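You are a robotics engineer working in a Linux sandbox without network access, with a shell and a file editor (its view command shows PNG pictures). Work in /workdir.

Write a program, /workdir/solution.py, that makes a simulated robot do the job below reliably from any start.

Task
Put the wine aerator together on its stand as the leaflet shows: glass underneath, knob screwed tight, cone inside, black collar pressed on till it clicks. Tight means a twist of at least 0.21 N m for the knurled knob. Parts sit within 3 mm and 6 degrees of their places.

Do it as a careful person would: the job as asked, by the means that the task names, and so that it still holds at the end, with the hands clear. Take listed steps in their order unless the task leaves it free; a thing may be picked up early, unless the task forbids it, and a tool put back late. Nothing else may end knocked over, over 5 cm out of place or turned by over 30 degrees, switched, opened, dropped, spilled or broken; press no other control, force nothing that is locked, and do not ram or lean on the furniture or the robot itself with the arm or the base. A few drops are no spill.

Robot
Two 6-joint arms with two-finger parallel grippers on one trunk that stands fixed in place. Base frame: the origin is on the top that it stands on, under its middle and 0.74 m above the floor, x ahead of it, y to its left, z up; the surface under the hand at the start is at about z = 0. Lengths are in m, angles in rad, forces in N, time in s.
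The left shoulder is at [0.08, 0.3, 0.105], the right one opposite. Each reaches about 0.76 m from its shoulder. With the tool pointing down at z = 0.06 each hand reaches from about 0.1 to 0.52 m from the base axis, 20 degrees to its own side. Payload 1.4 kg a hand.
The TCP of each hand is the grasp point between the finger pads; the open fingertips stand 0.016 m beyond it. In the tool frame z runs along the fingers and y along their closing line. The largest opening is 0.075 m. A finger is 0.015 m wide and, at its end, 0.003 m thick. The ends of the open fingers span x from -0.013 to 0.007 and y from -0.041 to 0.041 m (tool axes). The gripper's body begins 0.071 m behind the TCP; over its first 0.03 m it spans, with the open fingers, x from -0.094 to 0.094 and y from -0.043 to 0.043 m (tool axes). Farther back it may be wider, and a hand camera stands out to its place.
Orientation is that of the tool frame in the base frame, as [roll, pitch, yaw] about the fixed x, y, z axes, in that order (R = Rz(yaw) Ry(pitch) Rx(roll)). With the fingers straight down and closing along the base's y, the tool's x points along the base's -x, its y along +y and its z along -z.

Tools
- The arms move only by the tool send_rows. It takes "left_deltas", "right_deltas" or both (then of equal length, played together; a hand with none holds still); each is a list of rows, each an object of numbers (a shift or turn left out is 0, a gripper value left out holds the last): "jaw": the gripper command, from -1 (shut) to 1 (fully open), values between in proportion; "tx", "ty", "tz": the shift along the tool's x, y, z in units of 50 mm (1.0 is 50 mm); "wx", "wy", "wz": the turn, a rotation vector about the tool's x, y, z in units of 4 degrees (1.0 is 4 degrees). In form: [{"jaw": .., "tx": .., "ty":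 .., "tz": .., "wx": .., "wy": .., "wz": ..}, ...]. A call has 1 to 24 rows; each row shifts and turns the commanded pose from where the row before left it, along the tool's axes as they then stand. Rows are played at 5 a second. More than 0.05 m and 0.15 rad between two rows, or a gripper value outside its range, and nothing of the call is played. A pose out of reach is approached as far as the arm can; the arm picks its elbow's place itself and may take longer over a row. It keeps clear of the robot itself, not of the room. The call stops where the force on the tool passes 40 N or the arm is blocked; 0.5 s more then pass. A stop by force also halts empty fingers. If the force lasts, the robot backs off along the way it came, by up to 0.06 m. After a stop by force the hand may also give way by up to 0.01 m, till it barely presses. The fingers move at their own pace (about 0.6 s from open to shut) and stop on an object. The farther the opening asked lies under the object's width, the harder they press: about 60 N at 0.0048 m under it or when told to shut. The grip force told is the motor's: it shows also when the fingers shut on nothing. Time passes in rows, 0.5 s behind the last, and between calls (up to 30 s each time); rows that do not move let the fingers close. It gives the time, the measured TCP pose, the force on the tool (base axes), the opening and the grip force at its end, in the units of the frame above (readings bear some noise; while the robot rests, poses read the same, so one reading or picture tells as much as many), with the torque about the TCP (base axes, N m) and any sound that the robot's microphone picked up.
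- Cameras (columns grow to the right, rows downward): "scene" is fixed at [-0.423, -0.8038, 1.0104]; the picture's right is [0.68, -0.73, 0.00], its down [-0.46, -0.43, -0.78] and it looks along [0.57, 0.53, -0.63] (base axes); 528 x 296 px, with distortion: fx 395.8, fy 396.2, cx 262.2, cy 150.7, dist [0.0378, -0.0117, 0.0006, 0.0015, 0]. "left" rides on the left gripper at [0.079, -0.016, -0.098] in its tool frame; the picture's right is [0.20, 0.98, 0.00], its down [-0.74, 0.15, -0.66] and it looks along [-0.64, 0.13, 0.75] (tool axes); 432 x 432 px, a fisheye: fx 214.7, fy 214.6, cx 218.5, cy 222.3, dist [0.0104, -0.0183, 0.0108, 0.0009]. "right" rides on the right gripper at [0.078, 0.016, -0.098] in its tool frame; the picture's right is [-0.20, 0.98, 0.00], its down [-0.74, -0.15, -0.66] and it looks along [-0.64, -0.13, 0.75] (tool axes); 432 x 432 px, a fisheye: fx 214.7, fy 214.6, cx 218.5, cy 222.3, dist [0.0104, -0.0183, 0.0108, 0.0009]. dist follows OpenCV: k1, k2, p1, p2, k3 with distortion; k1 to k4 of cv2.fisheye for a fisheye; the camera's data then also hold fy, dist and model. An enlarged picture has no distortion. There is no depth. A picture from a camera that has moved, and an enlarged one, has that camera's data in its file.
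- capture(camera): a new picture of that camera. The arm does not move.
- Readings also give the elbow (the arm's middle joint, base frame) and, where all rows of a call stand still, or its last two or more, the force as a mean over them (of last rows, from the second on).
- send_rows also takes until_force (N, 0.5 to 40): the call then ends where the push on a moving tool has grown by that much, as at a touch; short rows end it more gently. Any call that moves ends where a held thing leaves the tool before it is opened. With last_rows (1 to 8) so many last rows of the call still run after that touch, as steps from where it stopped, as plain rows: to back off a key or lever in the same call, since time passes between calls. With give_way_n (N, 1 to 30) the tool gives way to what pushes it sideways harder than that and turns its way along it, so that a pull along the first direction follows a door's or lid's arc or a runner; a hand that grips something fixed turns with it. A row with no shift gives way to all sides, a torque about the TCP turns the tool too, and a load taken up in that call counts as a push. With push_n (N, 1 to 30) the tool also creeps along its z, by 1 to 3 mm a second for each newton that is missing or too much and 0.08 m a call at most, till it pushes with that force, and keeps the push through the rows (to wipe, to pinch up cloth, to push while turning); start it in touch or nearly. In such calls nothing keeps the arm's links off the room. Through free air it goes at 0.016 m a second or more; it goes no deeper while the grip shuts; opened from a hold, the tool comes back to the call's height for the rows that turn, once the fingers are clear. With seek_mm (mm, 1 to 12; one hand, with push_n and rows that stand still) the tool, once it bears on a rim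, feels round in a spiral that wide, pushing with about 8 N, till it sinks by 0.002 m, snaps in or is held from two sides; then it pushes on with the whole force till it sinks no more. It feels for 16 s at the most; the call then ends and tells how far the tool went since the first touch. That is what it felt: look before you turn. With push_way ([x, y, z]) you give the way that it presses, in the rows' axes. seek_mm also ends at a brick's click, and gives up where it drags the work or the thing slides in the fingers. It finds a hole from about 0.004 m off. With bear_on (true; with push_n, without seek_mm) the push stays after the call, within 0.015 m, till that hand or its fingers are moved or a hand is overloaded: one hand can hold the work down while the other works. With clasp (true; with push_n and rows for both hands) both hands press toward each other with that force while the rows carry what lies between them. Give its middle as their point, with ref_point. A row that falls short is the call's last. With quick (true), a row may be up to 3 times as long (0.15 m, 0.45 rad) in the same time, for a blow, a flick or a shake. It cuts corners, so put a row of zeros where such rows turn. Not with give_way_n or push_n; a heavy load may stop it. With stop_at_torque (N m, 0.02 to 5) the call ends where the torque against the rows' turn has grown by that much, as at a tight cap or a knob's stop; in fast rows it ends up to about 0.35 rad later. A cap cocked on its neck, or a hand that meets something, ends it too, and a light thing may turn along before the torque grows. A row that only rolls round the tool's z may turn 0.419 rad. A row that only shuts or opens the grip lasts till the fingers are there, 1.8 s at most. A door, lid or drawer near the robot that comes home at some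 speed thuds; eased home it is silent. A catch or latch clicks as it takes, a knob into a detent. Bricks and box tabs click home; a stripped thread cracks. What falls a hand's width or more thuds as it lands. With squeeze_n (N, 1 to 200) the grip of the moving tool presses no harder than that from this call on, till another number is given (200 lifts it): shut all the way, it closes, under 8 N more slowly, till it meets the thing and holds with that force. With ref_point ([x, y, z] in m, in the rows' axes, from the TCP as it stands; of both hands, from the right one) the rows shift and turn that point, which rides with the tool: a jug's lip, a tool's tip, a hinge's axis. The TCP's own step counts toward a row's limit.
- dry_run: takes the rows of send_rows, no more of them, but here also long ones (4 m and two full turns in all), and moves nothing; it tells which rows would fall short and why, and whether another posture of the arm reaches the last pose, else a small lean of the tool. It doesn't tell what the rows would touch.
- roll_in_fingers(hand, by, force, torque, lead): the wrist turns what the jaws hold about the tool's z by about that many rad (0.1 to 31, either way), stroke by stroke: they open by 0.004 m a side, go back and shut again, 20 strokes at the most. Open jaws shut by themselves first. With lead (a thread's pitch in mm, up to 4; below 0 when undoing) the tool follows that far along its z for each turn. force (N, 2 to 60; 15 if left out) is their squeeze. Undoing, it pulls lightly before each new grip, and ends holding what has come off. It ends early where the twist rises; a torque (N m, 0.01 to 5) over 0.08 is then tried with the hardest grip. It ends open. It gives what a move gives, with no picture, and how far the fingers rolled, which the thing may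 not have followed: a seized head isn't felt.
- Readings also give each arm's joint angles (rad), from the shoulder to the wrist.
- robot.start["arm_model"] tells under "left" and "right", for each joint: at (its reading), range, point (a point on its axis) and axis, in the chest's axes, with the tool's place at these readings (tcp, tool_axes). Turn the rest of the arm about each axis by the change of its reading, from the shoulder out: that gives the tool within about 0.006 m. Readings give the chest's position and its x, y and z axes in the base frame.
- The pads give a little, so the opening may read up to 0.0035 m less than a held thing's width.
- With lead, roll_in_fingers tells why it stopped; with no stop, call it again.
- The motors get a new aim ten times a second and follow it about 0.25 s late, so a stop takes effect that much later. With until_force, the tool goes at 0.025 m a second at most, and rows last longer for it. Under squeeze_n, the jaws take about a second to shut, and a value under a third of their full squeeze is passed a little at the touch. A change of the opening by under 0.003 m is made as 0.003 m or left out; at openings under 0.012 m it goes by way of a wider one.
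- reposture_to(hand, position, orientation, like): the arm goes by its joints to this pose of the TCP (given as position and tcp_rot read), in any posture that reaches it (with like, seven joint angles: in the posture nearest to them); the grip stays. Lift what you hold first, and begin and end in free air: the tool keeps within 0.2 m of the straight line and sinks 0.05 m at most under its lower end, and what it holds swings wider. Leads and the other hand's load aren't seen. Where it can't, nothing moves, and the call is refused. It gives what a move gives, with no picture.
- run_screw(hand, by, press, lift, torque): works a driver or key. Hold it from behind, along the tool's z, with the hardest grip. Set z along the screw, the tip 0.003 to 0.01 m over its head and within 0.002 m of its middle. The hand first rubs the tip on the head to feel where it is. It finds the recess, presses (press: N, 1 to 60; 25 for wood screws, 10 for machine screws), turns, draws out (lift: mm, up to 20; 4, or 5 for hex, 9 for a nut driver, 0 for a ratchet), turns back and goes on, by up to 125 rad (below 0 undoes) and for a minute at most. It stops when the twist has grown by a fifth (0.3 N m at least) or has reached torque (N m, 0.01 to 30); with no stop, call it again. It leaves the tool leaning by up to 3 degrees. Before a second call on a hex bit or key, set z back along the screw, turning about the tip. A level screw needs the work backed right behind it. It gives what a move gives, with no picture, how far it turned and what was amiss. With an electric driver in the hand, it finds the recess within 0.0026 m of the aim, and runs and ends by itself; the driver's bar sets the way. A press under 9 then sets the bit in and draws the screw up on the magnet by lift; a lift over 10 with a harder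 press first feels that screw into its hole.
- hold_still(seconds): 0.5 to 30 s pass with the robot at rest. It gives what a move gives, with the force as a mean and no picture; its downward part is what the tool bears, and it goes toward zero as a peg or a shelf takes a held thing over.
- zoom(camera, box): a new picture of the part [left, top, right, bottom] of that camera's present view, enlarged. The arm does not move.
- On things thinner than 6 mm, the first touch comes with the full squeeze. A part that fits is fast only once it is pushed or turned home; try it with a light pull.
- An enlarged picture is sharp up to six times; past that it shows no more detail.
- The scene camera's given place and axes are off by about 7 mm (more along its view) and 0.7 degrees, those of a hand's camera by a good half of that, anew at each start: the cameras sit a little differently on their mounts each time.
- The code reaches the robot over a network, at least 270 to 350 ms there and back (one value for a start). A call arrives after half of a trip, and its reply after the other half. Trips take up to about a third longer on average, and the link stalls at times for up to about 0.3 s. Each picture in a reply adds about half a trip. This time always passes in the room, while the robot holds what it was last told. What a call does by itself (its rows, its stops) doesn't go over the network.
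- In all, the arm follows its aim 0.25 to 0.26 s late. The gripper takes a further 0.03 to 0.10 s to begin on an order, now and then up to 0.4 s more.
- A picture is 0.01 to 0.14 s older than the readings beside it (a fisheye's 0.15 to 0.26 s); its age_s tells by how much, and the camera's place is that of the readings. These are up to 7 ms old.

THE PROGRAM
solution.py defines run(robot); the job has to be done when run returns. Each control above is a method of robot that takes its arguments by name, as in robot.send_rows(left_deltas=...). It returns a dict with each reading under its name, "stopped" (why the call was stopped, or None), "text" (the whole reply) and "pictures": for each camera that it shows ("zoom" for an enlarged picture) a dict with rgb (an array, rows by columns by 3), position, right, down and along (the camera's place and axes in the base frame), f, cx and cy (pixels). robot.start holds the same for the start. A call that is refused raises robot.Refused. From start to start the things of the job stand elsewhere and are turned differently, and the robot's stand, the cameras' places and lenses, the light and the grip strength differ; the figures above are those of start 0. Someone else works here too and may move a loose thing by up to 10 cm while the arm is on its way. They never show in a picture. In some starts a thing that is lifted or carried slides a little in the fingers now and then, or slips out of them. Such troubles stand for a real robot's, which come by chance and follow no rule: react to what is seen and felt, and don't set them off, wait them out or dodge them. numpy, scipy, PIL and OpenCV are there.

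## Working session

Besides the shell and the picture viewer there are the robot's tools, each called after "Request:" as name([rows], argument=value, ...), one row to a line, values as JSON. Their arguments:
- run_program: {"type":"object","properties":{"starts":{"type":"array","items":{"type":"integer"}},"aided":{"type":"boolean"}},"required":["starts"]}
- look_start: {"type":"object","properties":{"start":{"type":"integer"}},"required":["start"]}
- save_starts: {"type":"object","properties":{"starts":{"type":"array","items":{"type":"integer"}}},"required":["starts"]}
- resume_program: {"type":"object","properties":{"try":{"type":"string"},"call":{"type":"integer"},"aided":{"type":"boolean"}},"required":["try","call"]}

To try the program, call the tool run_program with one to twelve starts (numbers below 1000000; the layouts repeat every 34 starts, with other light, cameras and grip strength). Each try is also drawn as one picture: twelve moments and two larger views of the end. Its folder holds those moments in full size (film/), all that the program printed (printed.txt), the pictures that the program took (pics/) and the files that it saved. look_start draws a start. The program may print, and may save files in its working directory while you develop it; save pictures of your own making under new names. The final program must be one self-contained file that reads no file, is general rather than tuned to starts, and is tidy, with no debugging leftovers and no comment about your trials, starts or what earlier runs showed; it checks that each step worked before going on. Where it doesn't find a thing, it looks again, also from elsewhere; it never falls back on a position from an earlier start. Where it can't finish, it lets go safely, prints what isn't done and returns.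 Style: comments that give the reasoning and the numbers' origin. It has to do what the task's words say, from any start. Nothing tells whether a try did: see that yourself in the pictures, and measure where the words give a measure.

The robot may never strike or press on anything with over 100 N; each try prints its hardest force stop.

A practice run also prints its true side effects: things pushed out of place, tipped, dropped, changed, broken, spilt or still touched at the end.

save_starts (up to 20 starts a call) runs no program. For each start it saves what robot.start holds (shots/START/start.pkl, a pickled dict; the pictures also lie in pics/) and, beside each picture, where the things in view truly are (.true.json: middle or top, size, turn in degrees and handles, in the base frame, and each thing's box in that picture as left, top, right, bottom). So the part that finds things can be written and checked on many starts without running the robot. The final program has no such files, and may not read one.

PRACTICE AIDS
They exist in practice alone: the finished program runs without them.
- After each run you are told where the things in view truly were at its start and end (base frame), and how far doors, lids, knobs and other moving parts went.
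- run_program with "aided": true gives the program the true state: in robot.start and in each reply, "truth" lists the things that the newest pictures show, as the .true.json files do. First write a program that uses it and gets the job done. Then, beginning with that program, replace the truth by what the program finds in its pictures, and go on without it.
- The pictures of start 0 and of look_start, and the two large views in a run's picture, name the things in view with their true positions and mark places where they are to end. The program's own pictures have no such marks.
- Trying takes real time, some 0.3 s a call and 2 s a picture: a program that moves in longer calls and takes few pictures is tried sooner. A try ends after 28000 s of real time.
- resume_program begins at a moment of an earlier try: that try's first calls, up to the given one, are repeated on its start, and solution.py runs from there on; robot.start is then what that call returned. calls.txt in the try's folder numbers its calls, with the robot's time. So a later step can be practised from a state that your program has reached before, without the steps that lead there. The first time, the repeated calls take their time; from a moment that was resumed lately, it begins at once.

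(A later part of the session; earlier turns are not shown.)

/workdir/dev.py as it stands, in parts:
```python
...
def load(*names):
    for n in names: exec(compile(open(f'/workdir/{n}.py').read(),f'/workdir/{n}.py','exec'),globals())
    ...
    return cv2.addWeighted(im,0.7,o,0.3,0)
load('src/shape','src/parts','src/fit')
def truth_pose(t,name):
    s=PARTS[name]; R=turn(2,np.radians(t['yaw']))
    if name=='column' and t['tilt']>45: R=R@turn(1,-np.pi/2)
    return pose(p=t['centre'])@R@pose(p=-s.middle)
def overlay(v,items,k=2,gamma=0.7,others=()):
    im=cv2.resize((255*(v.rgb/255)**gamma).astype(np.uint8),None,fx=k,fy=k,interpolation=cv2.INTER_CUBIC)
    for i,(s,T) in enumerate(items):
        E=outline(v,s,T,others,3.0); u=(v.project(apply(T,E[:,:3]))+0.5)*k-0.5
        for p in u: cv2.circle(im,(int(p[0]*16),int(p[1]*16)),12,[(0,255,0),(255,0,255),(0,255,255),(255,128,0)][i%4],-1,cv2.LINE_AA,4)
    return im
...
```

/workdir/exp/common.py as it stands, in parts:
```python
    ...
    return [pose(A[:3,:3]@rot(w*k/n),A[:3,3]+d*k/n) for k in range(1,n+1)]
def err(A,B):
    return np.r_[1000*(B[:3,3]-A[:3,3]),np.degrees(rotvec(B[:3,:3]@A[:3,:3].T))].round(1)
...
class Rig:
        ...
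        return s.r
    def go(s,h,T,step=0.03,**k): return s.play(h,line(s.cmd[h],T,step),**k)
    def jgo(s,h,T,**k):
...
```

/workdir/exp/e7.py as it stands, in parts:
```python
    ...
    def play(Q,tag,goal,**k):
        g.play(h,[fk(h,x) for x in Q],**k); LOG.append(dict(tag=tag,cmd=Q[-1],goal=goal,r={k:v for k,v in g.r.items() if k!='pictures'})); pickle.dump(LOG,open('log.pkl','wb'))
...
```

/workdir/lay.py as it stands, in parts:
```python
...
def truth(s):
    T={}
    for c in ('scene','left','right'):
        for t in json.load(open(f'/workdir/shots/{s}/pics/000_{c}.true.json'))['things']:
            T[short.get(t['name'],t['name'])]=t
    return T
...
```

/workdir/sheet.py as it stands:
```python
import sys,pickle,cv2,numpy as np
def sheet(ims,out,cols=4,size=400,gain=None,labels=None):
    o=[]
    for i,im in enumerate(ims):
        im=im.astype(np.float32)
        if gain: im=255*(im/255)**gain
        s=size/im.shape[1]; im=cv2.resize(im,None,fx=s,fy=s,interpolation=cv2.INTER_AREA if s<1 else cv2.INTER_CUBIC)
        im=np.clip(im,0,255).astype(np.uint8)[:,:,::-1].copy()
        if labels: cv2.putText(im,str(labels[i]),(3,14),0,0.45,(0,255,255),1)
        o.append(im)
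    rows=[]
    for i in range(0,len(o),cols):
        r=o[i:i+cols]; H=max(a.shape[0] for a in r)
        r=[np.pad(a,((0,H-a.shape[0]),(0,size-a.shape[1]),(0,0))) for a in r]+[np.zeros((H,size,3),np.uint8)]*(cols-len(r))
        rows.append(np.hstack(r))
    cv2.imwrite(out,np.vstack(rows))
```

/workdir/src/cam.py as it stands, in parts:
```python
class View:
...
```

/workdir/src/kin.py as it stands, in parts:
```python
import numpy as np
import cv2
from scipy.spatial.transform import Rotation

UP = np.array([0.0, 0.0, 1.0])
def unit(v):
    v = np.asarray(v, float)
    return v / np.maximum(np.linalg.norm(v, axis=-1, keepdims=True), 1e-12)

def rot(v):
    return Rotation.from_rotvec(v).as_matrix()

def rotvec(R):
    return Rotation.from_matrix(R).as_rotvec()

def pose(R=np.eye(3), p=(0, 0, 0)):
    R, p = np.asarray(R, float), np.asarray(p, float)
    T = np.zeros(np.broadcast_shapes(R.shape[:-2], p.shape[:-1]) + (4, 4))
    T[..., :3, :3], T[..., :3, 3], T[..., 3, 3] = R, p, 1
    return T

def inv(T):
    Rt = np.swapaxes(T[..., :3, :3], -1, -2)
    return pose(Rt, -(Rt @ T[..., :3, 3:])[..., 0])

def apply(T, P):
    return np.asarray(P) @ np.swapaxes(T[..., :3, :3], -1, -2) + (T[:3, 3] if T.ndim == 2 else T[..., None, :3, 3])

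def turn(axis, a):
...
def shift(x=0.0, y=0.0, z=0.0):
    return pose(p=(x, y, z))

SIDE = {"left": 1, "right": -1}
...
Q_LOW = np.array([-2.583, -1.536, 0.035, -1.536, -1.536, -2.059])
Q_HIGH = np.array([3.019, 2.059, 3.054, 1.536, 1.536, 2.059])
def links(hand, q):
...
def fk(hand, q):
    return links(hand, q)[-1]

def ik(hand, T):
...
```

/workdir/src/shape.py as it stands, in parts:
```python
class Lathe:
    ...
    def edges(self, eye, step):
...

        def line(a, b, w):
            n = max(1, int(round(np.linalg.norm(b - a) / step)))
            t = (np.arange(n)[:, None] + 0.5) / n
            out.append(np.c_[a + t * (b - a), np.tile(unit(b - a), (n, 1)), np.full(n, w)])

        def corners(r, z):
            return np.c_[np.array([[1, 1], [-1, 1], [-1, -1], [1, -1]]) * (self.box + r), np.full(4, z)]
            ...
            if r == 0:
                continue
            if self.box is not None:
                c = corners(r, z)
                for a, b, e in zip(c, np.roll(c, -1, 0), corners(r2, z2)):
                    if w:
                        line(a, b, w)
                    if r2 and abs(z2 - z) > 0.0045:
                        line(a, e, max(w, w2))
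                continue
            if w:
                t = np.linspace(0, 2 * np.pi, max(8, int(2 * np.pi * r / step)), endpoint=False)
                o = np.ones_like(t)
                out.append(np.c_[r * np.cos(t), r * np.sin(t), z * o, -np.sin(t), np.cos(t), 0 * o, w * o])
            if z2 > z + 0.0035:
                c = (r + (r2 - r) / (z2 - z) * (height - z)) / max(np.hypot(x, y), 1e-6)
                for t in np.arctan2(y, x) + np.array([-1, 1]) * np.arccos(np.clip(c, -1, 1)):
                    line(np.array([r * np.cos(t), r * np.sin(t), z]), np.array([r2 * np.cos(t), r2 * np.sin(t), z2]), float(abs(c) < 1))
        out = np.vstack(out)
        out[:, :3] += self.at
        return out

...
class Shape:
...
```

View /workdir/tmp/a.png

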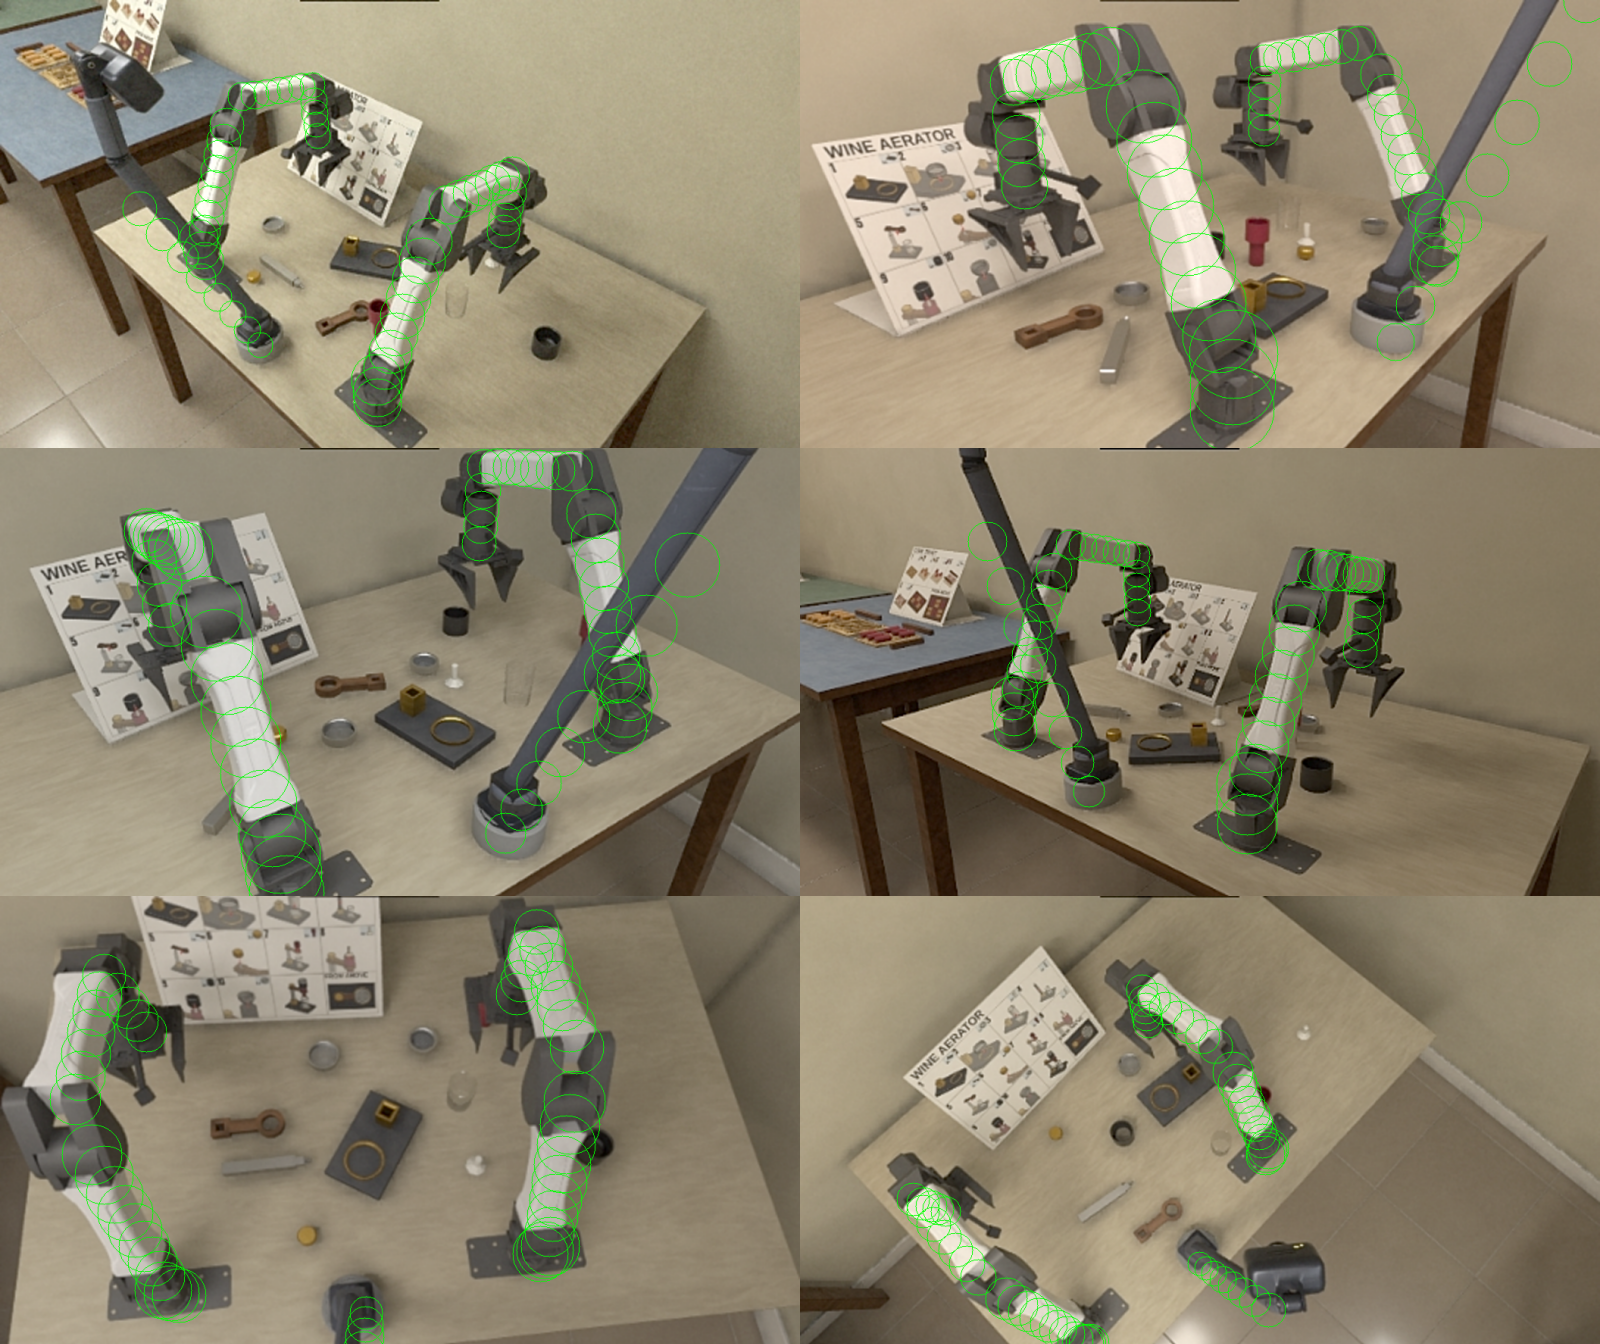

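```bash
cd /workdir && python - <<'E'
s=open('src/kin.py').read()
s=s.replace("import numpy as np\nimport cv2\nfrom scipy.spatial.transform import Rotation\n","import functools\n\nimport cv2\nimport numpy as np\nfrom scipy.spatial import ConvexHull\nfrom scipy.spatial.transform import Rotation\n")
s+='''
def skew(p):
    return np.cross(np.eye(3), p)

def joint_twists(hand, q):
    a, b, c, d, _ = links(hand, q)
    s = SIDE[hand]
    axes = np.array([-s * UP, a[:3, 1], b[:3, 1], c[:3, 1], -s * d[:3, 0], -s * d[:3, 2]])
    points = np.array([[0.06, 0.3 * s, 0], a[:3, 3], b[:3, 3], c[:3, 3], d[:3, 3], d[:3, 3]])
    return np.c_[np.cross(points, axes), axes].T

def own_twists(T):
    R = T[:3, :3]
    return np.block([[R, skew(T[:3, 3]) @ R], [np.zeros((3, 3)), R]])

def about(p):
    return np.block([[np.eye(3), -skew(p)], [np.zeros((3, 3)), np.eye(3)]])

def between(A, B):
    return np.r_[B[:3, 3] - A[:3, 3], rotvec(B[:3, :3] @ A[:3, :3].T)]

def line(A, B, step, angle=0.1):
    d = between(A, B)
    n = int(max(1, np.ceil(np.linalg.norm(d[:3]) / step), np.ceil(np.linalg.norm(d[3:]) / angle)))
    u = np.arange(1, n + 1)[:, None] / n
    return pose(rot(u * d[3:]) @ A[:3, :3], A[:3, 3] + u * d[:3])
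'''
open('src/kin.py','w').write(s)
s=open('exp/common.py').read()
a=s.index('def line('); b=s.index('def err(')
s=s[:a]+s[b:]
s=s.replace("line(s.cmd[h],T,step)","line(s.cmd[h],T,step,0.12)")
open('exp/common.py','w').write(s)
E
cat > src/body.py <<'E'

class Hull:
    """A convex solid given by its corners in mm, with those of its edges that show well."""

    def __init__(self, points, lines=()):
        self.points, self.lines = np.array(points) / 1000, np.array(lines).reshape(-1, 2, 3) / 1000
        self.planes = np.unique(ConvexHull(self.points).equations.round(6), axis=0)

    def distance(self, P):
        return (P @ self.planes[:, :3].T + self.planes[:, 3]).max(-1)

    def edges(self, eye, step):
        return np.vstack([np.zeros((0, 7))] + [edge_points(a, b, step, 1) for a, b in self.lines])

    def corners(self):
        return np.array([self.points.min(0), self.points.max(0)])


class Balls:
    """A rough stand-in for a part of the robot."""
    clear = False

    def __init__(self, centres, radii):
        self.centres, self.radii = centres, radii

    def distance(self, P):
        square = (P * P).sum(-1)[..., None] - 2 * P @ self.centres.T + (self.centres ** 2).sum(1)
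        return (np.sqrt(np.maximum(square, 0)) - self.radii).min(-1)

    def hides(self, P, eye, slack):
        way, to = unit(P - eye), self.centres - eye
        along = way @ to.T
        near = (to * to).sum(1) - along ** 2 < (self.radii + slack) ** 2
        return (near & (along > 0) & (along < np.linalg.norm(P - eye, axis=1)[:, None])).any(1)


def chain(a, b, n):
    return np.linspace(a, b, n) / 1000


# A finger in tool axes, y counted from its inner face: a wedge for the tip and one for the root.
TIP = [(5.4, 0, 16), (6.8, 2.4, 16), (-4.3, 0, 16), (-4.3, 2.4, 16), (7.2, 0.4, -15), (8, 7.3, -15), (-30.7, 0.8, -15), (-30.7, 5, -15)]
ROOT = TIP[4:] + [(7, 2.9, -50), (7.7, 22.3, -50), (-62, 2, -41), (-62, 12, -45), (-92, 2, -48), (-92, 22, -66), (7, 22, -66), (7, 2, -66), (-92, 2, -66)]
FINGER_EDGES = [((5.4, -0.1, 16), (7.2, 0.4, -15)), ((7.2, 0.4, -15), (7, 2.9, -50)), ((6.8, 2.4, 16), (7.4, 4.6, 0)),
                ((7.4, 4.6, 0), (8, 7.3, -15)), ((8, 7.3, -15), (7.7, 22.3, -50)), ((-4.3, -0.4, 16), (-42, 1.3, -28.2)),
                ((5.4, -0.1, 16), (6.8, 2.4, 16)), ((5.4, -0.1, 16), (-4.3, -0.4, 16))]
PALM = [(x, y, z) for x in (-94, 7) for y in (-43, 43) for z in (-66, -101)]


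@functools.lru_cache(64)
def gripper(opening_mm, clear=False):
    def placed(points, side):
        return (np.array(points) + [0, opening_mm / 2, 0]) * [1, side, 1]

    tips = [Hull(placed(TIP, side), placed(FINGER_EDGES, side)) for side in (1, -1)]
    return Shape(*tips, *[Hull(placed(ROOT, side)) for side in (1, -1)], Hull(PALM), clear=clear)


def balls(*groups):
    """Rows of x, y, z, radius, and the air that is to be left round the ball."""
    return np.vstack([np.c_[points, np.full(len(points), r / 1000), np.full(len(points), air / 1000)] for points, r, air in groups])


FINGER_BALLS = balls((chain((4.5, 1.5, 14.5), (-3, 1.5, 14.5), 2), 1.8, 1.5),
                     (chain((4.5, 2.5, 7), (4, 4, -15), 4), 3.3, 1.5), (chain((-8, 2, 7), (-27, 3, -15), 4), 2.8, 1.5),
                     (chain((1, 7, -26), (-2, 12, -55), 3), 9, 3), (chain((-35, 5, -28), (-83, 12, -57), 5), 9, 4),
                     (chain((-25, 10, -45), (-55, 12, -57), 2), 12, 3))
HAND_BALLS = balls(*[(chain((-8, y, -83), (-78, y, -83), 4), 20, 6) for y in (-27, 0, 27)],
                   (chain((-44, 0, -110), (-44, 0, -200), 4), 35, 10), (chain((0, 0, -118), (55, 0, -112), 3), 16, 6))
CAMERA_BALL = {hand: balls((chain((83, -20 * s, -108), (0, 0, 0), 1), 20, 8)) for hand, s in SIDE.items()}
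UPPER_BALLS = balls((chain((0, 0, 90), (0, 0, 264), 5), 42, 15))
FORE_BALLS = balls((chain((-60, 0, 40), (-60, 0, 245), 6), 36, 15))
WRIST_BALLS = balls((chain((-50, 0, 74), (0, 0, 74), 2), 36, 12))
FOOT_BALLS = {hand: balls((chain((60, 300 * s, 15), (60, 300 * s, 55), 2), 45, 0), (chain((80, 300 * s, 105), (0, 0, 0), 1), 52, 0))
              for hand, s in SIDE.items()}
MAST_BALLS = balls((chain((0, 0, 10), (0, 0, 45), 2), 58, 0), (chain((0, 0, 80), (-135, 0, 540), 16), 28, 0),
                   (chain((-135, 0, 570), (-135, 0, 680), 4), 30, 0), (chain((-80, -30, 700), (-80, 30, 700), 2), 60, 0))


def arm_balls(hand, q, opening, load=None):
    """Centres, radii and wanted air of the balls that cover an arm; load holds more of them in tool axes."""
    a, b, c, _, e = links(hand, q)
    finger = FINGER_BALLS + [0, opening / 2, 0, 0, 0]
    tool = np.vstack([finger, finger * [1, -1, 1, 1, 1], HAND_BALLS, CAMERA_BALL[hand]] + ([] if load is None else [load]))
    groups = ((a, UPPER_BALLS), (b, FORE_BALLS), (c, WRIST_BALLS), (e, tool))
    table = np.vstack([g for _, g in groups])
    return np.concatenate([apply(T, g[:, :3]) for T, g in groups], -2), table[:, 3], table[:, 4]
E
python - <<'E'
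s=open('/workdir/src/shape.py').read()
s=s.replace('''        def line(a, b, w):
            n = max(1, int(round(np.linalg.norm(b - a) / step)))
            t = (np.arange(n)[:, None] + 0.5) / n
            out.append(np.c_[a + t * (b - a), np.tile(unit(b - a), (n, 1)), np.full(n, w)])

''','')
s=s.replace("line(a, b, w)","out.append(edge_points(a, b, step, w))").replace("line(a, e, max(w, w2))","out.append(edge_points(a, e, step, max(w, w2)))")
s=s.replace("line(np.array([r * np.cos(t), r * np.sin(t), z]), np.array([r2 * np.cos(t), r2 * np.sin(t), z2]), float(abs(c) < 1))","way = np.array([np.cos(t), np.sin(t), 0])\n                    out.append(edge_points(r * way + z * UP, r2 * way + z2 * UP, step, float(abs(c) < 1)))")
s='''
def edge_points(a, b, step, weight):
    n = max(1, int(round(np.linalg.norm(b - a) / step)))
    t = (np.arange(n)[:, None] + 0.5) / n
    return np.c_[a + t * (b - a), np.tile(unit(b - a), (n, 1)), np.full(n, weight)]

'''+s
s+='''
    @functools.cached_property
    def skin(self):
        """Some points that span the surface."""
        P = self.edges(np.array([1.0, 0, 0]), 0.004)[:, :3]
        picked = [0]
        gap = np.linalg.norm(P - P[0], axis=1)
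        while len(picked) < 40:
            picked.append(gap.argmax())
            gap = np.minimum(gap, np.linalg.norm(P - P[picked[-1]], axis=1))
        return P[picked]
'''
open('/workdir/src/shape.py','w').write(s.replace('\n\n\n    @functools','\n\n    @functools'))
E
python - <<'E'
import sys; sys.path.insert(0,'/workdir')
import os; os.chdir('/workdir')
from dev import *
import json,glob
# leaflet: truth + a look
for s in (0,3,7,9):
    j=json.load(open(glob.glob(f'shots/{s}/pics/*scene*.true.json')[0])); T=j if isinstance(j,list) else j.get('things',j)
    print([t for t in T if 'leaflet' in t['name']])
E
cat lay.py
```

```text
[{'name': 'wine aerator leaflet', 'centre': [0.573, 0.307, 0.133], 'size': [0.42, 0.193, 0.265], 'yaw': -91.0, 'tilt': 0, 'foot_top_z': [0.0, 0.265], 'box': [190, 49, 279, 151]}]
[{'name': 'wine aerator leaflet', 'centre': [0.642, 0.263, 0.133], 'size': [0.42, 0.193, 0.265], 'yaw': -85.0, 'tilt': 0, 'foot_top_z': [0.0, 0.265], 'box': [7, 73, 201, 223]}]
[{'name': 'wine aerator leaflet', 'centre': [0.657, 0.101, 0.133], 'size': [0.42, 0.193, 0.265], 'yaw': -93.0, 'tilt': 0, 'foot_top_z': [0.0, 0.265], 'box': [86, -1, 252, 85]}]
[{'name': 'wine aerator leaflet', 'centre': [0.654, -0.028, 0.133], 'size': [0.42, 0.193, 0.265], 'yaw': -86.0, 'tilt': 0, 'foot_top_z': [0.0, 0.265], 'box': [68, 32, 202, 168]}]
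import json, numpy as np, pickle
short={'slate base':'base','drip dish':'dish','small tasting glass':'glass','square column':'column','wooden arm':'arm','knurled knob':'knob','aerator body':'body','spreader cone':'cone','pouring collar':'collar','sediment sieve':'sieve','wine aerator leaflet':'leaflet'}
def truth(s):
    T={}
    for c in ('scene','left','right'):
        for t in json.load(open(f'/workdir/shots/{s}/pics/000_{c}.true.json'))['things']:
            T[short.get(t['name'],t['name'])]=t
    return T
if __name__=='__main__':
  print('   ',' '.join(f'{k:8s}' for k in short.values()))
  for s in range(40):
    T=truth(s)
    o=[]
    for k in short.values():
        if k not in T: o.append('  --    '); continue
        c=np.array(T[k]['centre'][:2])
        o.append('%3d/%3d '%(100*np.linalg.norm(c-[.06,.3]),100*np.linalg.norm(c-[.06,-.3])))
    b=T['base']
    print('%2d '%s,' '.join(o),b['centre'][:2],b['yaw'],[k for k in T if k not in short.values()],[k for k in T if T[k]['tilt']!=0 and k!='column'], {k:T[k]['size'] for k in T if T[k]['size']!=truth(0)[k]['size']})
```

```bash
cd /workdir && cat > src/belief.py <<'E'

def spread(mm, degrees):
    """A covariance of shifts and turns from their standard deviations, one or three of each."""
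    return np.diag(np.r_[np.broadcast_to(mm, 3) / 1000, np.radians(np.broadcast_to(degrees, 3))] ** 2)


class Belief:
    """One Kalman filter over all that is uncertain: the cameras' mounts, the arms' joints and the things.

    Each frame has a pose in its parent (None is the table) and six error states; an arm has six for its
    joints' offsets and six for their play. As all share one covariance, an error that is common to a held
    part and its seat drops out of the move between them."""

    def __init__(self):
        names = ["scene camera", *SHAPES] + [hand + kind for hand in SIDE for kind in (" camera", " offset", " play")]
        self.slot = {name: slice(6 * i, 6 * i + 6) for i, name in enumerate(names)}
        self.P = np.zeros((6 * len(names),) * 2)
        self.parent, self.local, self.joints = {}, {}, {}
        self.error = {hand + kind: np.zeros(6) for hand in SIDE for kind in (" offset", " play")}
        for hand in SIDE:
            self.loosen(hand + " offset", np.diag([0.03] * 5 + [0.05]) ** 2)
            self.loosen(hand + " play", np.eye(6) * PLAY ** 2)

    def loosen(self, name, cov):
        self.P[self.slot[name], self.slot[name]] += cov

    def put(self, name, parent, T, cov):
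        self.parent[name], self.local[name] = parent, T
        self.P[self.slot[name]] = self.P[:, self.slot[name]] = 0
        self.loosen(name, cov)

    def forget(self, name):
        self.parent.pop(name, None)
        self.local.pop(name, None)

    def correction(self, hand):
        return self.error[hand + " offset"] + self.error[hand + " play"]

    def frame(self, name):
        """A frame's pose, and the twists by which it moves with each state."""
        if name is None or name in SIDE:
            J = np.zeros((6, len(self.P)))
            if name is None:
                return np.eye(4), J
            q = self.joints[name] + self.correction(name)
            J[:, self.slot[name + " offset"]] = J[:, self.slot[name + " play"]] = joint_twists(name, q)
            return fk(name, q), J
        T, J = self.frame(self.parent[name])
        T = T @ self.local[name]
        J[:, self.slot[name]] += own_twists(T)
        return T, J

    def pose(self, name):
        return self.frame(name)[0]

    def seen_from(self, name, other):
        """A frame's pose, and its shift and turn against another frame for each state."""
        T, J = self.frame(name)
        return T, about(T[:3, 3]) @ (J - self.frame(other)[1])

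    def doubt(self, name, other):
        D = self.seen_from(name, other)[1]
        return D @ self.P @ D.T

    def hand_over(self, name, parent, cov):
        """Let a frame ride on another parent from now on."""
        (T, J), (Tp, Jp) = self.frame(name), self.frame(parent)
        F = np.eye(len(self.P))
        F[self.slot[name]] = np.linalg.solve(own_twists(T), J - Jp)
        self.P = F @ self.P @ F.T
        self.parent[name], self.local[name] = parent, inv(Tp) @ T
        self.loosen(name, cov)

    def moved(self, hand, q):
        """Take new joint readings. The play is drawn anew as a joint turns; sag makes the offsets drift."""
        travel = abs(q - self.joints.get(hand, q))
        self.joints[hand] = q
        s, keep = self.slot[hand + " play"], np.exp(-np.maximum(travel - 0.001, 0) / 0.08)
        self.error[hand + " play"] *= keep
        self.P[s] *= keep[:, None]
        self.P[:, s] *= keep
        self.loosen(hand + " play", np.diag(1 - keep ** 2) * PLAY ** 2)
        self.loosen(hand + " offset", np.eye(6) * DRIFT ** 2 * min(np.linalg.norm(travel), 1))

    def learn(self, D, H, g):
        """Take a measurement of D x in information form: its cost is x' D' H D x / 2 - g' D x."""
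        K = self.P @ D.T @ np.linalg.inv(np.eye(len(H)) + H @ D @ self.P @ D.T)
        x = K @ g
        self.P -= K @ H @ D @ self.P
        self.P = (self.P + self.P.T) / 2
        for name, s in self.slot.items():
            if name in self.error:
                self.error[name] += x[s]
            elif name in self.local:
                self.local[name] = self.local[name] @ pose(rot(x[s][3:]), x[s][:3])
E
cat > src/spec.py <<'E'

BOARD = [(-210, -96.5, 0), (210, -96.5, 0), (210, 38, 265), (-210, 38, 265)]
SHAPES = {**PARTS, "leaflet": Shape(Hull(BOARD + [(-210, 96.5, 0), (210, 96.5, 0)], list(zip(BOARD, np.roll(BOARD, 1, 0)))))}

PLAY, DRIFT = 0.002, 0.004


@dataclasses.dataclass
class Step:
    """How a part is held and where it goes; lengths in mm."""
    on: str            # the part that takes it
    seat: tuple        # its place in that part's frame
    depth: float       # how far above the seat it is clear of that part
    bites: list        # points of the part that go between the pads, each with the part's width there
    pad: float         # how far beyond the TCP such a point lies
    squeeze: float     # N
    ways: int = 0      # in how many turns about its axis it looks the same; 0 for a round one


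STEPS = {
    "dish": Step("base", (40, 0, 17), 6, [((0, 0, 15), 60)], 10, 30),
    "glass": Step("dish", (0, 0, 4), 13, [((0, 0, 48), 49.6)], 2, 20),
    "column": Step("base", (-50, 0, 17), 43.3, [((0, 0, 90), 20), ((0, 0, 115), 20)], 11, 60, 4),
    "arm": Step("column", (0, 0, 133.5), 25.5, [((0, 0, 12), 34), ((35, 0, 11.5), 23.6)], 10, 50, 1),
    "knob": Step("column", (0, 0, 149.5), 9.5, [((0, 0, 14), 32)], 9, 40),
    "body": Step("arm", (90, 0, -33.7), 49.7, [((0, 0, 70), 46)], 4, 40),
    "cone": Step("body", (0, 0, 54.5), 31.5, [((0, 0, 37), 11.2)], 8, 20),
    "collar": Step("body", (0, 0, 73), 27, [((0, 0, 24), 56.2)], 2, 60),
    "sieve": Step("collar", (0, 0, 32.1), 11.9, [((0, 0, 21), 56.6)], 10, 30),
}
E
sed -i 's/^import functools/import dataclasses\nimport functools/' src/kin.py
cat > src/plan.py <<'E'

@dataclasses.dataclass
class Grip:
    """A way to hold a part."""
    hand: str
    tool: np.ndarray   # the tool's pose in the part's frame
    width: float
    cost: float

    @property
    def opening(self):
        return min(self.width + 0.018, 0.075)


def spins(name):
    n = STEPS[name].ways or 36
    return turn(2, np.arange(n) * 2 * np.pi / n)


def grips(name, steep):
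    """The jaws close across the part's axis and lean about their closing line; with a positive lean the camera is low."""
    step = STEPS[name]
    leans = (-55, -42, -30, -20, 10, 20, 28, 36, 44) + ((-85, -70, 55, 65, 75, 88) if steep else ())
    for (k, (bite, width)), lean, hand, flip in itertools.product(enumerate(step.bites), leans, SIDE, (0, np.pi)[:1 + (step.ways == 1)]):
        tool = shift(*np.array(bite) / 1000) @ turn(2, flip) @ turn(1, np.pi - np.radians(lean)) @ shift(z=-step.pad / 1000)
        yield Grip(hand, tool, width / 1000, 0.3 * k + (abs(lean - 30) / 60 if lean > 0 else 1.2))


def raised(T, height):
    return shift(z=height) @ T


def backed(T, length, level=False):
    """The tool drawn back along its fingers, or level where there is no reach above."""
    way = -T[..., :3, 2]
    return pose(p=length * unit(way * [1, 1, 0.25] if level else way)) @ T


class Planner:
    """Finds grips and paths that are in reach and keep clear of all that the belief holds."""

    def __init__(self, belief, opening):
        self.belief, self.opening = belief, opening

    def solve(self, hand, T):
        """The joints as they are to read for a true tool pose, and their margin to the limits."""
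        q, margin = ik(hand, T)
        q = q - self.belief.correction(hand)
        return q, np.minimum(margin + 0.03, np.minimum(q - Q_LOW, Q_HIGH - q).min(-1))

    def things(self, without=()):
        b = self.belief
        return {name: b.pose(name) for name in SHAPES if name in b.local and name not in without and b.parent[name] not in SIDE}

    def clearance(self, hand, Q, opening, things, load=None, other_arm=False):
        """The least room that the arm leaves beyond its wanted air, for each row of joints; at most 0.03 m."""
        P, radii, air = arm_balls(hand, Q + self.belief.correction(hand), opening, load)
        gap = P[..., 2].copy()
        need = radii + air
        for name, T in things.items():
            shape = SHAPES[name]
            near = np.linalg.norm(P - apply(T, shape.middle), axis=-1) < shape.radius + need + 0.03
            if near.any():
                gap[near] = np.minimum(gap[near], shape.distance(apply(inv(T), P[near])) - (0.015 if name == "leaflet" else 0))
        other = OTHER[hand]
        fixed = [MAST_BALLS[:12, :4], FOOT_BALLS[other][:, :4]]
        if other_arm:
            centres, r, _ = arm_balls(other, self.belief.joints[other], self.opening[other])
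            fixed.append(np.c_[centres, r + 0.02][r > 0.008])
        fixed = np.vstack(fixed)
        gap = np.minimum(gap, Balls(fixed[:, :3], fixed[:, 3]).distance(P))
        own = len(UPPER_BALLS) + len(FORE_BALLS)
        gap[:, own:] = np.minimum(gap[:, own:], Balls(FOOT_BALLS[hand][:, :3], FOOT_BALLS[hand][:, 3]).distance(P[:, own:]))
        for k in range(len(UPPER_BALLS)):
            gap[:, own + 2:] = np.minimum(gap[:, own + 2:], np.linalg.norm(P[:, own + 2:] - P[:, k:k + 1], axis=-1) - radii[k])
        return np.minimum((gap - need).min(-1), 0.03)

    def cost(self, hand, stations, opening, things):
        """What speaks against each of several series of tool poses; infinite where one is out of reach or collides."""
        Q, margin = self.solve(hand, stations)
        margin = margin.min(0)
        cost = np.full(len(margin), np.inf)
        ok = margin > 0.05
        if ok.any():
            room = self.clearance(hand, Q[:, ok].reshape(-1, 6), opening, things).reshape(len(Q), -1).min(0)
            bent = abs(Q[0, ok, 4]) * 0.5 + abs(Q[0, ok, 5]) * 0.15
            cost[ok] = np.where(room > 0, 3 * np.maximum(0.3 - margin[ok], 0) + 100 * np.maximum(0.004 - room, 0) + bent, np.inf)
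        return cost

    def visit(self, name, grip, T, rise, things):
        """The cheapest way to have the part at pose T in this grip, with room to raise it and for the open jaws to come or go.

        Returns the cost, the spin of the part about its axis, and whether the jaws come and go level."""
        tool = T @ spins(name) @ grip.tool
        things = {**things, name: T}
        best = (np.inf, None, False)
        for level in (False, True):
            stations = np.array([tool, raised(tool, rise / 2), raised(tool, rise), backed(tool, 0.03, level), backed(tool, STAND_OFF, level)])
            cost = self.cost(grip.hand, stations, grip.opening, things) + level
            if cost.min() < best[0]:
                best = (cost.min(), spins(name)[cost.argmin()], level)
            if best[0] < 1:
                break
        return best

    def path(self, hand, start, goal, opening, load=None):
        """Joint waypoints from start to goal by way of raised or drawn-in poses, or None."""
        things = self.things()

        def vias(q):
            T = fk(hand, q)
            inward = np.r_[[0.06, 0.3 * SIDE[hand]] - T[:2, 3], 0]
            moves = [z * UP + pull * unit(inward) for z in (0.03, 0.07, 0.13, 0.22, 0.32) for pull in (0, np.linalg.norm(inward) - 0.27)]
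            return [q, *np.clip(ik(hand, pose(p=moves) @ T)[0], Q_LOW + 0.06, Q_HIGH - 0.06)]

        nodes = np.array(vias(start) + vias(goal))
        n = len(nodes) // 2
        ends = self.clearance(hand, nodes[[0, n]], opening, things, load, True)
        tips = fk(hand, nodes)[:, :3, 3]

        @functools.cache
        def free(i, j):
            Q = np.linspace(nodes[i], nodes[j], 2 + int(abs(nodes[i] - nodes[j]).max() / 0.04))
            away = np.linalg.norm(fk(hand, Q)[:, None, :3, 3] - tips[[0, n]], axis=-1)
            wanted = np.minimum((np.minimum(ends, 0.004) - 0.003 + 0.15 * away).min(1), 0.02)
            return (self.clearance(hand, Q, opening, things, load, True) >= wanted).all()

        def length(way):
            return np.linalg.norm(np.diff(tips[way], axis=0), axis=1).sum() + 0.05 * abs(np.diff(nodes[way], axis=0)).sum()

        for way in sorted(([0, i, n + j, n] for i in range(n) for j in range(n)), key=length):
            if all(i == j or free(i, j) for i, j in ((way[0], way[1]), (way[2], way[3]), (way[1], way[2]))):
                return nodes[list(dict.fromkeys(way))]
        return None
E
sed -i 's/^import functools/import functools\nimport itertools/; s/^SIDE = .*/&\nOTHER = {"left": "right", "right": "left"}/' src/kin.py
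echo 'STAND_OFF = 0.075' >> src/spec.py
python - <<'E'
s=open('/workdir/dev.py').read()
s=s.replace("load('src/shape','src/parts','src/fit')","load('src/shape','src/parts','src/body','src/spec','src/fit','src/belief','src/plan')")
s=s.replace("s=PARTS[name]; R=","s=SHAPES[name]; R=")
open('/workdir/dev.py','w').write(s)
E
cat > t9.py <<'E'
from dev import *
import lay,time
def world(s):
    T=lay.truth(s)
    for k in (s+34,s-34):
        if 0<=k<40: T={**lay.truth(k),**T}
    b=Belief()
    for h in SIDE: b.joints[h]=np.array([0,0,1.2,1.2,0,0.])
    for n,t in T.items(): b.put(n,None,truth_pose(t,n),spread(0,0))
    return b
if __name__=='__main__':
  for s in range(34):
    b=world(s); p=Planner(b,{'left':.075,'right':.075}); o=[]; t0=time.time()
    for name,st in STEPS.items():
        seat=shift(*np.array(st.seat)/1000)
        if name in b.local:
            goal=b.pose(st.on)@seat; things=p.things([name]); R=[]; pk={h:0 for h in SIDE}; pl=dict(pk)
            for g in grips(name,name=='column'):
                a=p.visit(name,g,b.pose(name),0.03,things); c=p.visit(name,g,goal,st.depth/1000+0.018,things)
                pk[g.hand]+=a[0]<9; pl[g.hand]+=c[0]<9
                R.append((g.cost+a[0]+c[0],g))
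            c,g=min(R,key=lambda r:r[0]); lean=np.degrees(np.arctan2(g.tool[0,2]*-np.sign(g.tool[1,1])*-1,-g.tool[2,2]))
            o.append('%s%+3d %.1f'%(g.hand[0],lean,c) if c<99 else '[%d%d>%d%d]  '%(min(pk['left'],9),min(pk['right'],9),min(pl['left'],9),min(pl['right'],9)))
        else: o.append('   ?    ')
        b.put(name,st.on,seat,spread(0,0))
    print('%2d'%s,' | '.join(o),'%.0fs'%(time.time()-t0),flush=True)
E
python t9.py
```

```text
 0 l+27 0.6 | r+36 0.1 | l+75 1.8 | l+20 2.7 | r+36 0.3 | l+36 0.2 | [07>00]   | r+36 0.2 | r+44 0.3 1s
 1 l+27 0.5 | r+44 0.6 | [29>30]   | [69>00]   | [76>00]   | r+44 0.4 | [67>00]   | [50>02]   | [00>01]   1s
 2 l+27 0.5 | r+36 0.2 | l+75 1.4 | [99>05]   | l+36 0.3 | r+36 0.2 | [58>00]   | [02>45]   | r+44 0.3 1s
 3 r+27 0.4 | r+36 0.1 | l+65 4.3 | l+20 3.3 | r+36 0.4 | r+36 0.1 | [18>00]   | r+36 0.2 | r+44 0.7 1s
 4 l+27 0.5 | l+36 0.2 | l+75 2.3 | [93>10]   | l+36 0.3 | r+36 0.2 | [68>00]   | l+36 0.3 | r+44 0.3 1s
 5 l+27 0.5 | r+36 0.2 | l+75 1.8 | l-29 4.1 | r+36 0.3 | r+36 0.1 | [08>00]   | r+36 0.2 | l+44 0.3 1s
 6 l+27 0.4 | l+36 0.1 | l+75 1.7 | [97>08]   | r+36 0.3 | r+36 0.1 | [68>00]   | r+44 0.3 | r+44 0.4 1s
 7 l+27 0.5 | r+36 0.2 | [32>89]   | [95>50]   | r+36 0.3 | r+36 0.2 | [38>00]   | r+36 0.4 | r+44 0.3 1s
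 8 l+27 0.5 | r+36 0.1 | l+75 1.9 | [90>86]   | l+36 0.2 | r+36 0.1 | [55>00]   | r+36 0.1 | r+44 0.3 1s
 9 r+27 0.5 | l+44 0.5 | [36>05]   | [89>00]   | r+36 0.5 | [01>05]   | [08>00]   | r+44 0.3 | r+44 0.5 1s
10 l+27 0.5 | r+36 0.2 | [70>69]   | l+27 0.5 | l+36 0.2 | r+36 0.2 | [76>00]   | r+36 0.2 | r+44 0.5 1s
11 l+27 0.5 | r+36 0.1 | r-54 2.4 | [44>19]   | r+36 0.3 | r+27 0.7 | [08>00]   | l+44 0.3 | r+44 0.3 1s
12 l+27 0.5 | r+36 0.1 | [40>99]   | l+27 1.5 | l+36 0.7 | l+36 0.4 | [88>00]   | l+36 0.5 | [30>30]   1s
13 r+27 0.7 | r+36 0.1 | l+75 1.8 | l+27 0.7 | l+36 0.2 | l+36 0.1 | [18>00]   | r+36 0.2 |    ?     1s
14 l+27 0.4 | l+44 0.3 | l+88 2.4 | r+27 1.4 | l+36 0.3 | r+36 0.1 | [08>00]   | r+36 0.6 | l+44 0.3 1s
15 l+27 0.5 | r+36 0.1 | l+88 1.9 | l+36 1.7 | l+36 0.2 | r+27 1.4 | [08>00]   | l+44 0.3 | r+44 0.6 1s
16 l+27 0.5 | r+27 0.3 | l+54 1.9 | [91>86]   | r+36 0.2 | r+36 0.1 | [58>00]   | l+36 0.2 | l+44 0.4 1s
17 l+27 0.4 | l+36 0.1 | l+75 1.8 | [94>00]   | l+36 0.3 | r+36 0.2 | [08>00]   | r+44 0.4 | r+44 0.9 1s
18 r+20 0.7 | r+36 0.2 | r+54 1.8 | [08>00]   | r+36 0.3 | r+36 0.2 | [88>00]   | [52>04]   | r+44 0.3 1s
19 r+27 0.5 | r+27 0.3 | l+88 2.2 | [19>30]   | r+36 0.4 | r+36 1.1 | [08>00]   | r+44 0.3 | r+44 1.1 1s
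20 l+27 0.4 | l+36 0.3 | l+75 1.7 | [91>07]   | l+36 0.3 | r+36 0.1 | [18>00]   | r+44 0.3 | r+44 0.3 1s
21 r+27 0.5 | r+36 0.1 | l+65 2.2 | [90>68]   | l+36 0.3 | l+36 0.1 | [07>00]   | r+36 1.1 | r+44 0.3 1s
22 r+27 0.5 | r+27 0.1 | l+65 2.2 | [54>80]   | l+36 0.4 | r+36 0.2 | [88>00]   | r+36 0.4 | r+44 0.3 1s
23 l+27 0.5 | r+36 0.1 | l+75 1.9 | r+44 1.4 | l+36 0.3 | r+36 0.1 | [08>00]   | r+36 0.5 | r+44 0.3 1s
24 l+27 0.5 | l+36 0.1 | l+65 2.2 | [99>70]   | l+36 0.4 | l+44 0.3 | [48>00]   | l+36 0.2 | r+44 0.8 1s
25 l+27 0.5 | l+36 0.1 | l+75 2.4 | l+44 1.6 | r+36 0.3 |    ?     | [88>00]   | r+44 0.3 | l+44 0.3 1s
26 l+27 0.5 | r+27 0.2 | [42>49]   | l+36 1.6 | l+44 0.3 | l+36 0.2 | [08>00]   | r+36 0.1 | r+44 0.3 1s
27 l+27 0.5 | r+36 0.1 | l+75 1.6 | [90>08]   | r+36 0.2 | l+36 0.2 | [18>00]   | l+36 0.1 | r+44 0.8 1s
28 r+27 0.4 | r+27 0.4 | l+75 1.7 | l+36 1.6 | l+36 0.2 | r+36 0.1 | [18>00]   | l+36 0.2 | l+44 0.3 1s
29 l+27 0.7 | l+36 0.1 | [90>48]   | [90>05]   | l+44 0.4 | r+44 0.3 | [78>00]   | l+44 0.4 | r+44 1.0 1s
30 l+27 0.5 | l+36 0.1 | l+75 1.9 | [90>64]   | l+36 0.2 | l+44 0.3 | [08>00]   | l+44 0.3 | r+44 0.8 1s
31 l+27 0.5 | r+27 0.3 | l+75 2.0 | l+44 2.3 | l+36 0.5 | l+36 0.3 | [88>00]   | l+36 0.3 | l+44 0.3 1s
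32 r+27 0.5 | r+36 0.2 | l+75 1.9 | l+36 3.3 | l+36 0.3 | l+36 0.2 | [68>00]   | l+44 0.3 | l+44 0.2 1s
33 r+27 0.5 | l+36 0.1 | l-70 3.9 | l+27 2.4 | r+36 0.3 | r+44 0.4 | [88>00]   | l+36 0.3 | r+44 0.3 1s
```

```bash
cd /workdir && python lay.py | cut -c1-140 | head -35; python - <<'E'
from dev import *
import lay
ims=[]
for s in (1,9,12,18,19,17):
    d=pickle.load(open(f'shots/{s}/start.pkl','rb')); v=View(d['pictures']['scene'])
    T=lay.truth(s)
    ims.append(overlay(v,[(SHAPES['leaflet'],truth_pose(T['leaflet'],'leaflet'))]))
sheet(ims,'tmp/a.png',2,750,labels=(1,9,12,18,19,17))
E
```

```text
    base     dish     glass    column   arm      knob     body     cone     collar   sieve    leaflet 
 0   40/ 43   21/ 64   62/ 31   19/ 45   39/ 25   13/ 48   48/ 19   70/ 51   82/ 38   51/ 33   51/ 79  [0.355, 0.024] -62.0 [] [] {}
 1   54/ 17   38/ 21   95/ 62   31/ 31   28/ 39   46/ 33   62/ 43   54/ 34   53/ 51   72/ 49   32/ 67  [0.216, -0.221] 55.0 [] [] {}
 2   44/ 43   33/ 66   37/ 32   24/ 61   17/ 43   38/ 58   76/ 36   55/ 31   60/ 10   68/ 40   56/ 82  [0.379, -0.008] -113.0 [] [] {}
 3   28/ 35   34/ 55   67/ 30   20/ 61   31/ 67   52/ 21   46/ 31   60/ 23   49/ 40   73/ 19   58/ 80  [0.175, 0.039] -90.0 [] [] {}
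 4   35/ 30   37/ 65   39/ 45   12/ 52   20/ 56   36/ 52   60/ 39   53/ 26   48/ 37   71/ 52   57/ 82  [0.199, -0.025] -18.0 [] [] {}
 5   40/ 39   32/ 74   71/ 37   20/ 57   16/ 44   29/ 31   48/ 26   76/ 34   52/ 34   55/ 15   52/ 81  [0.319, -0.006] -1.0 [] [] {}
 6   38/ 31   32/ 47   54/ 18   20/ 62   47/ 48   32/ 57   78/ 25   53/ 30   74/ 44   56/ 37   57/ 77  [0.238, -0.046] -167.0 [] [] {}
 7   42/ 32   49/ 52   60/ 30   26/ 47   31/ 54   24/ 37   75/ 45   56/ 17   77/ 22   63/ 43   62/ 71  [0.281, -0.061] 147.0 [] [] {}
 8   35/ 38   40/ 83   48/ 49   19/ 66   37/ 68   42/ 61   60/ 49   54/ 12   55/ 39   64/ 37   56/ 89  [0.275, 0.017] -70.0 [] [] {}
 9   61/ 26   65/ 40   53/ 10   29/ 40   29/ 31   47/ 52   68/ 11   91/ 33   46/ 35   78/ 31   67/ 65  [0.322, -0.259] 84.0 [] [] {}
10   27/ 42   53/ 78   52/ 32   20/ 62   37/ 64   45/ 58   43/ 31   48/ 13   44/ 43   41/ 23   67/ 66  [0.232, 0.084] 140.0 [] [] {}
11   49/ 34   30/ 69   72/ 32   23/ 48   25/ 35   43/ 55   76/ 18   74/ 22   41/ 21   67/ 42   61/ 68  [0.346, -0.102] 82.0 [] [] {}
12   29/ 53   49/100   35/ 37   28/ 83   31/ 76   16/ 76   19/ 60   41/ 21   18/ 69   10/ 57   64/106  [0.327, 0.168] 1.0 [] [] {}
13   38/ 42   14/ 45   65/ 40   17/ 57   29/ 67   27/ 35   55/ 33   61/ 19   74/ 38    --      49/ 73  [0.331, 0.032] -40.0 [] [] {}
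14   46/ 33   37/ 63   61/ 17   31/ 33   36/ 48   29/ 64   73/ 30   64/ 33   77/ 22   43/ 18   59/ 69  [0.324, -0.088] -173.0 [] [] {}
15   46/ 30   37/ 54   55/ 38   24/ 51   21/ 40   31/ 33   62/ 14   62/ 32   45/ 18   61/ 50   52/ 71  [0.295, -0.1] -90.0 [] [] {}
16   37/ 40   39/ 78   60/ 46   23/ 68   16/ 45   29/ 59   56/ 31   31/ 31   47/ 54   63/ 22   57/ 84  [0.308, 0.02] -1.0 [] [] {}
17   41/ 24   55/ 38   46/ 50   35/ 44   16/ 43   30/ 57   84/ 39   78/ 19   67/ 37   61/ 21   57/ 74  [0.193, -0.09] -4.0 [] [] {}
18   87/ 44   73/ 17   37/ 44   82/ 32   85/ 27   62/ 29   64/ 39   30/ 39   53/ 11   39/ 28   90/ 32  [0.475, -0.467] 89.0 [] [] {}
19   56/ 24   50/ 41   79/ 28   35/ 38   43/ 17   26/ 57   68/ 16   82/ 23   82/ 44   64/ 43   55/ 69  [0.288, -0.212] -81.0 [] [] {}
20   41/ 26   34/ 54   56/ 18   24/ 46   21/ 41   47/ 48   57/ 45   61/ 34   73/ 47   71/ 31   56/ 75  [0.22, -0.088] 27.0 [] [] {}
21   37/ 39   17/ 45   52/ 43   18/ 60   34/ 60   34/ 27   44/ 18   66/ 49   67/ 15   72/ 32   53/ 82  [0.301, 0.012] 81.0 [] [] {}
22   33/ 34   35/ 55   54/ 23   21/ 61   56/ 54   20/ 46   57/ 36   43/ 46   62/ 21   62/ 46   54/ 79  [0.221, 0.003] 132.0 [] [] {}
23   50/ 34   37/ 57   91/ 41   27/ 50   16/ 46   33/ 28   70/ 26   64/ 19   43/ 17   71/ 47   58/ 65  [0.348, -0.109] -90.0 [] [] {}
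24   38/ 51   26/ 74   47/ 23   11/ 53   32/ 31   21/ 48   61/ 19   55/ 31   49/ 39   77/ 25   57/ 83  [0.386, 0.097] 176.0 [] [] {}
25   39/ 43   27/ 76   35/ 70   44/ 63   49/ 84   54/ 49    --      21/ 46   24/ 62   45/ 20   74/ 89  [0.347, 0.026] -88.0 [] [] {}
26   45/ 34   32/ 64   76/ 50   25/ 50   17/ 43   41/ 53   45/ 19   85/ 31   65/ 35   77/ 32   50/ 74  [0.319, -0.078] 103.0 [] [] {}
27   38/ 39   35/ 66   67/ 38   20/ 56   27/ 61   13/ 51   39/ 22   61/ 40   52/ 19   69/ 18   57/ 76  [0.308, 0.001] 52.0 [] [] {}
28   40/ 44   20/ 46   74/ 18   25/ 60   36/ 70   35/ 28   64/ 33   62/ 45   55/ 20   62/ 14   56/ 78  [0.362, 0.028] -68.0 [] [] {}
29   23/ 46   16/ 75   37/ 65   20/ 73   35/ 79   47/ 61   56/ 41   40/ 20   41/ 31   38/ 50   59/ 98  [0.225, 0.139] 35.0 [] [] {}
30   45/ 24   31/ 47   52/ 44   26/ 41   35/ 67   42/ 61   52/ 34   66/ 38   43/ 39   78/ 31   62/ 68  [0.228, -0.128] -83.0 [] [] {}
31   32/ 31   28/ 59   66/ 19   19/ 48   55/ 40   19/ 41   48/ 19   44/ 35   38/ 46   59/ 24   51/ 76  [0.173, -0.007] 171.0 [] [] {}
32   32/ 43   18/ 42   68/ 35   23/ 62   32/ 85   42/ 59   50/ 31   35/ 28   60/ 16   56/ 38   57/ 88  [0.292, 0.071] 10.0 [] [] {}
33   27/ 46   15/ 44   49/ 17   19/ 62   26/ 70   43/ 49   72/ 24   45/ 42   38/ 27   50/ 32   53/ 83  [0.265, 0.113] -12.0 [] [] {}
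```

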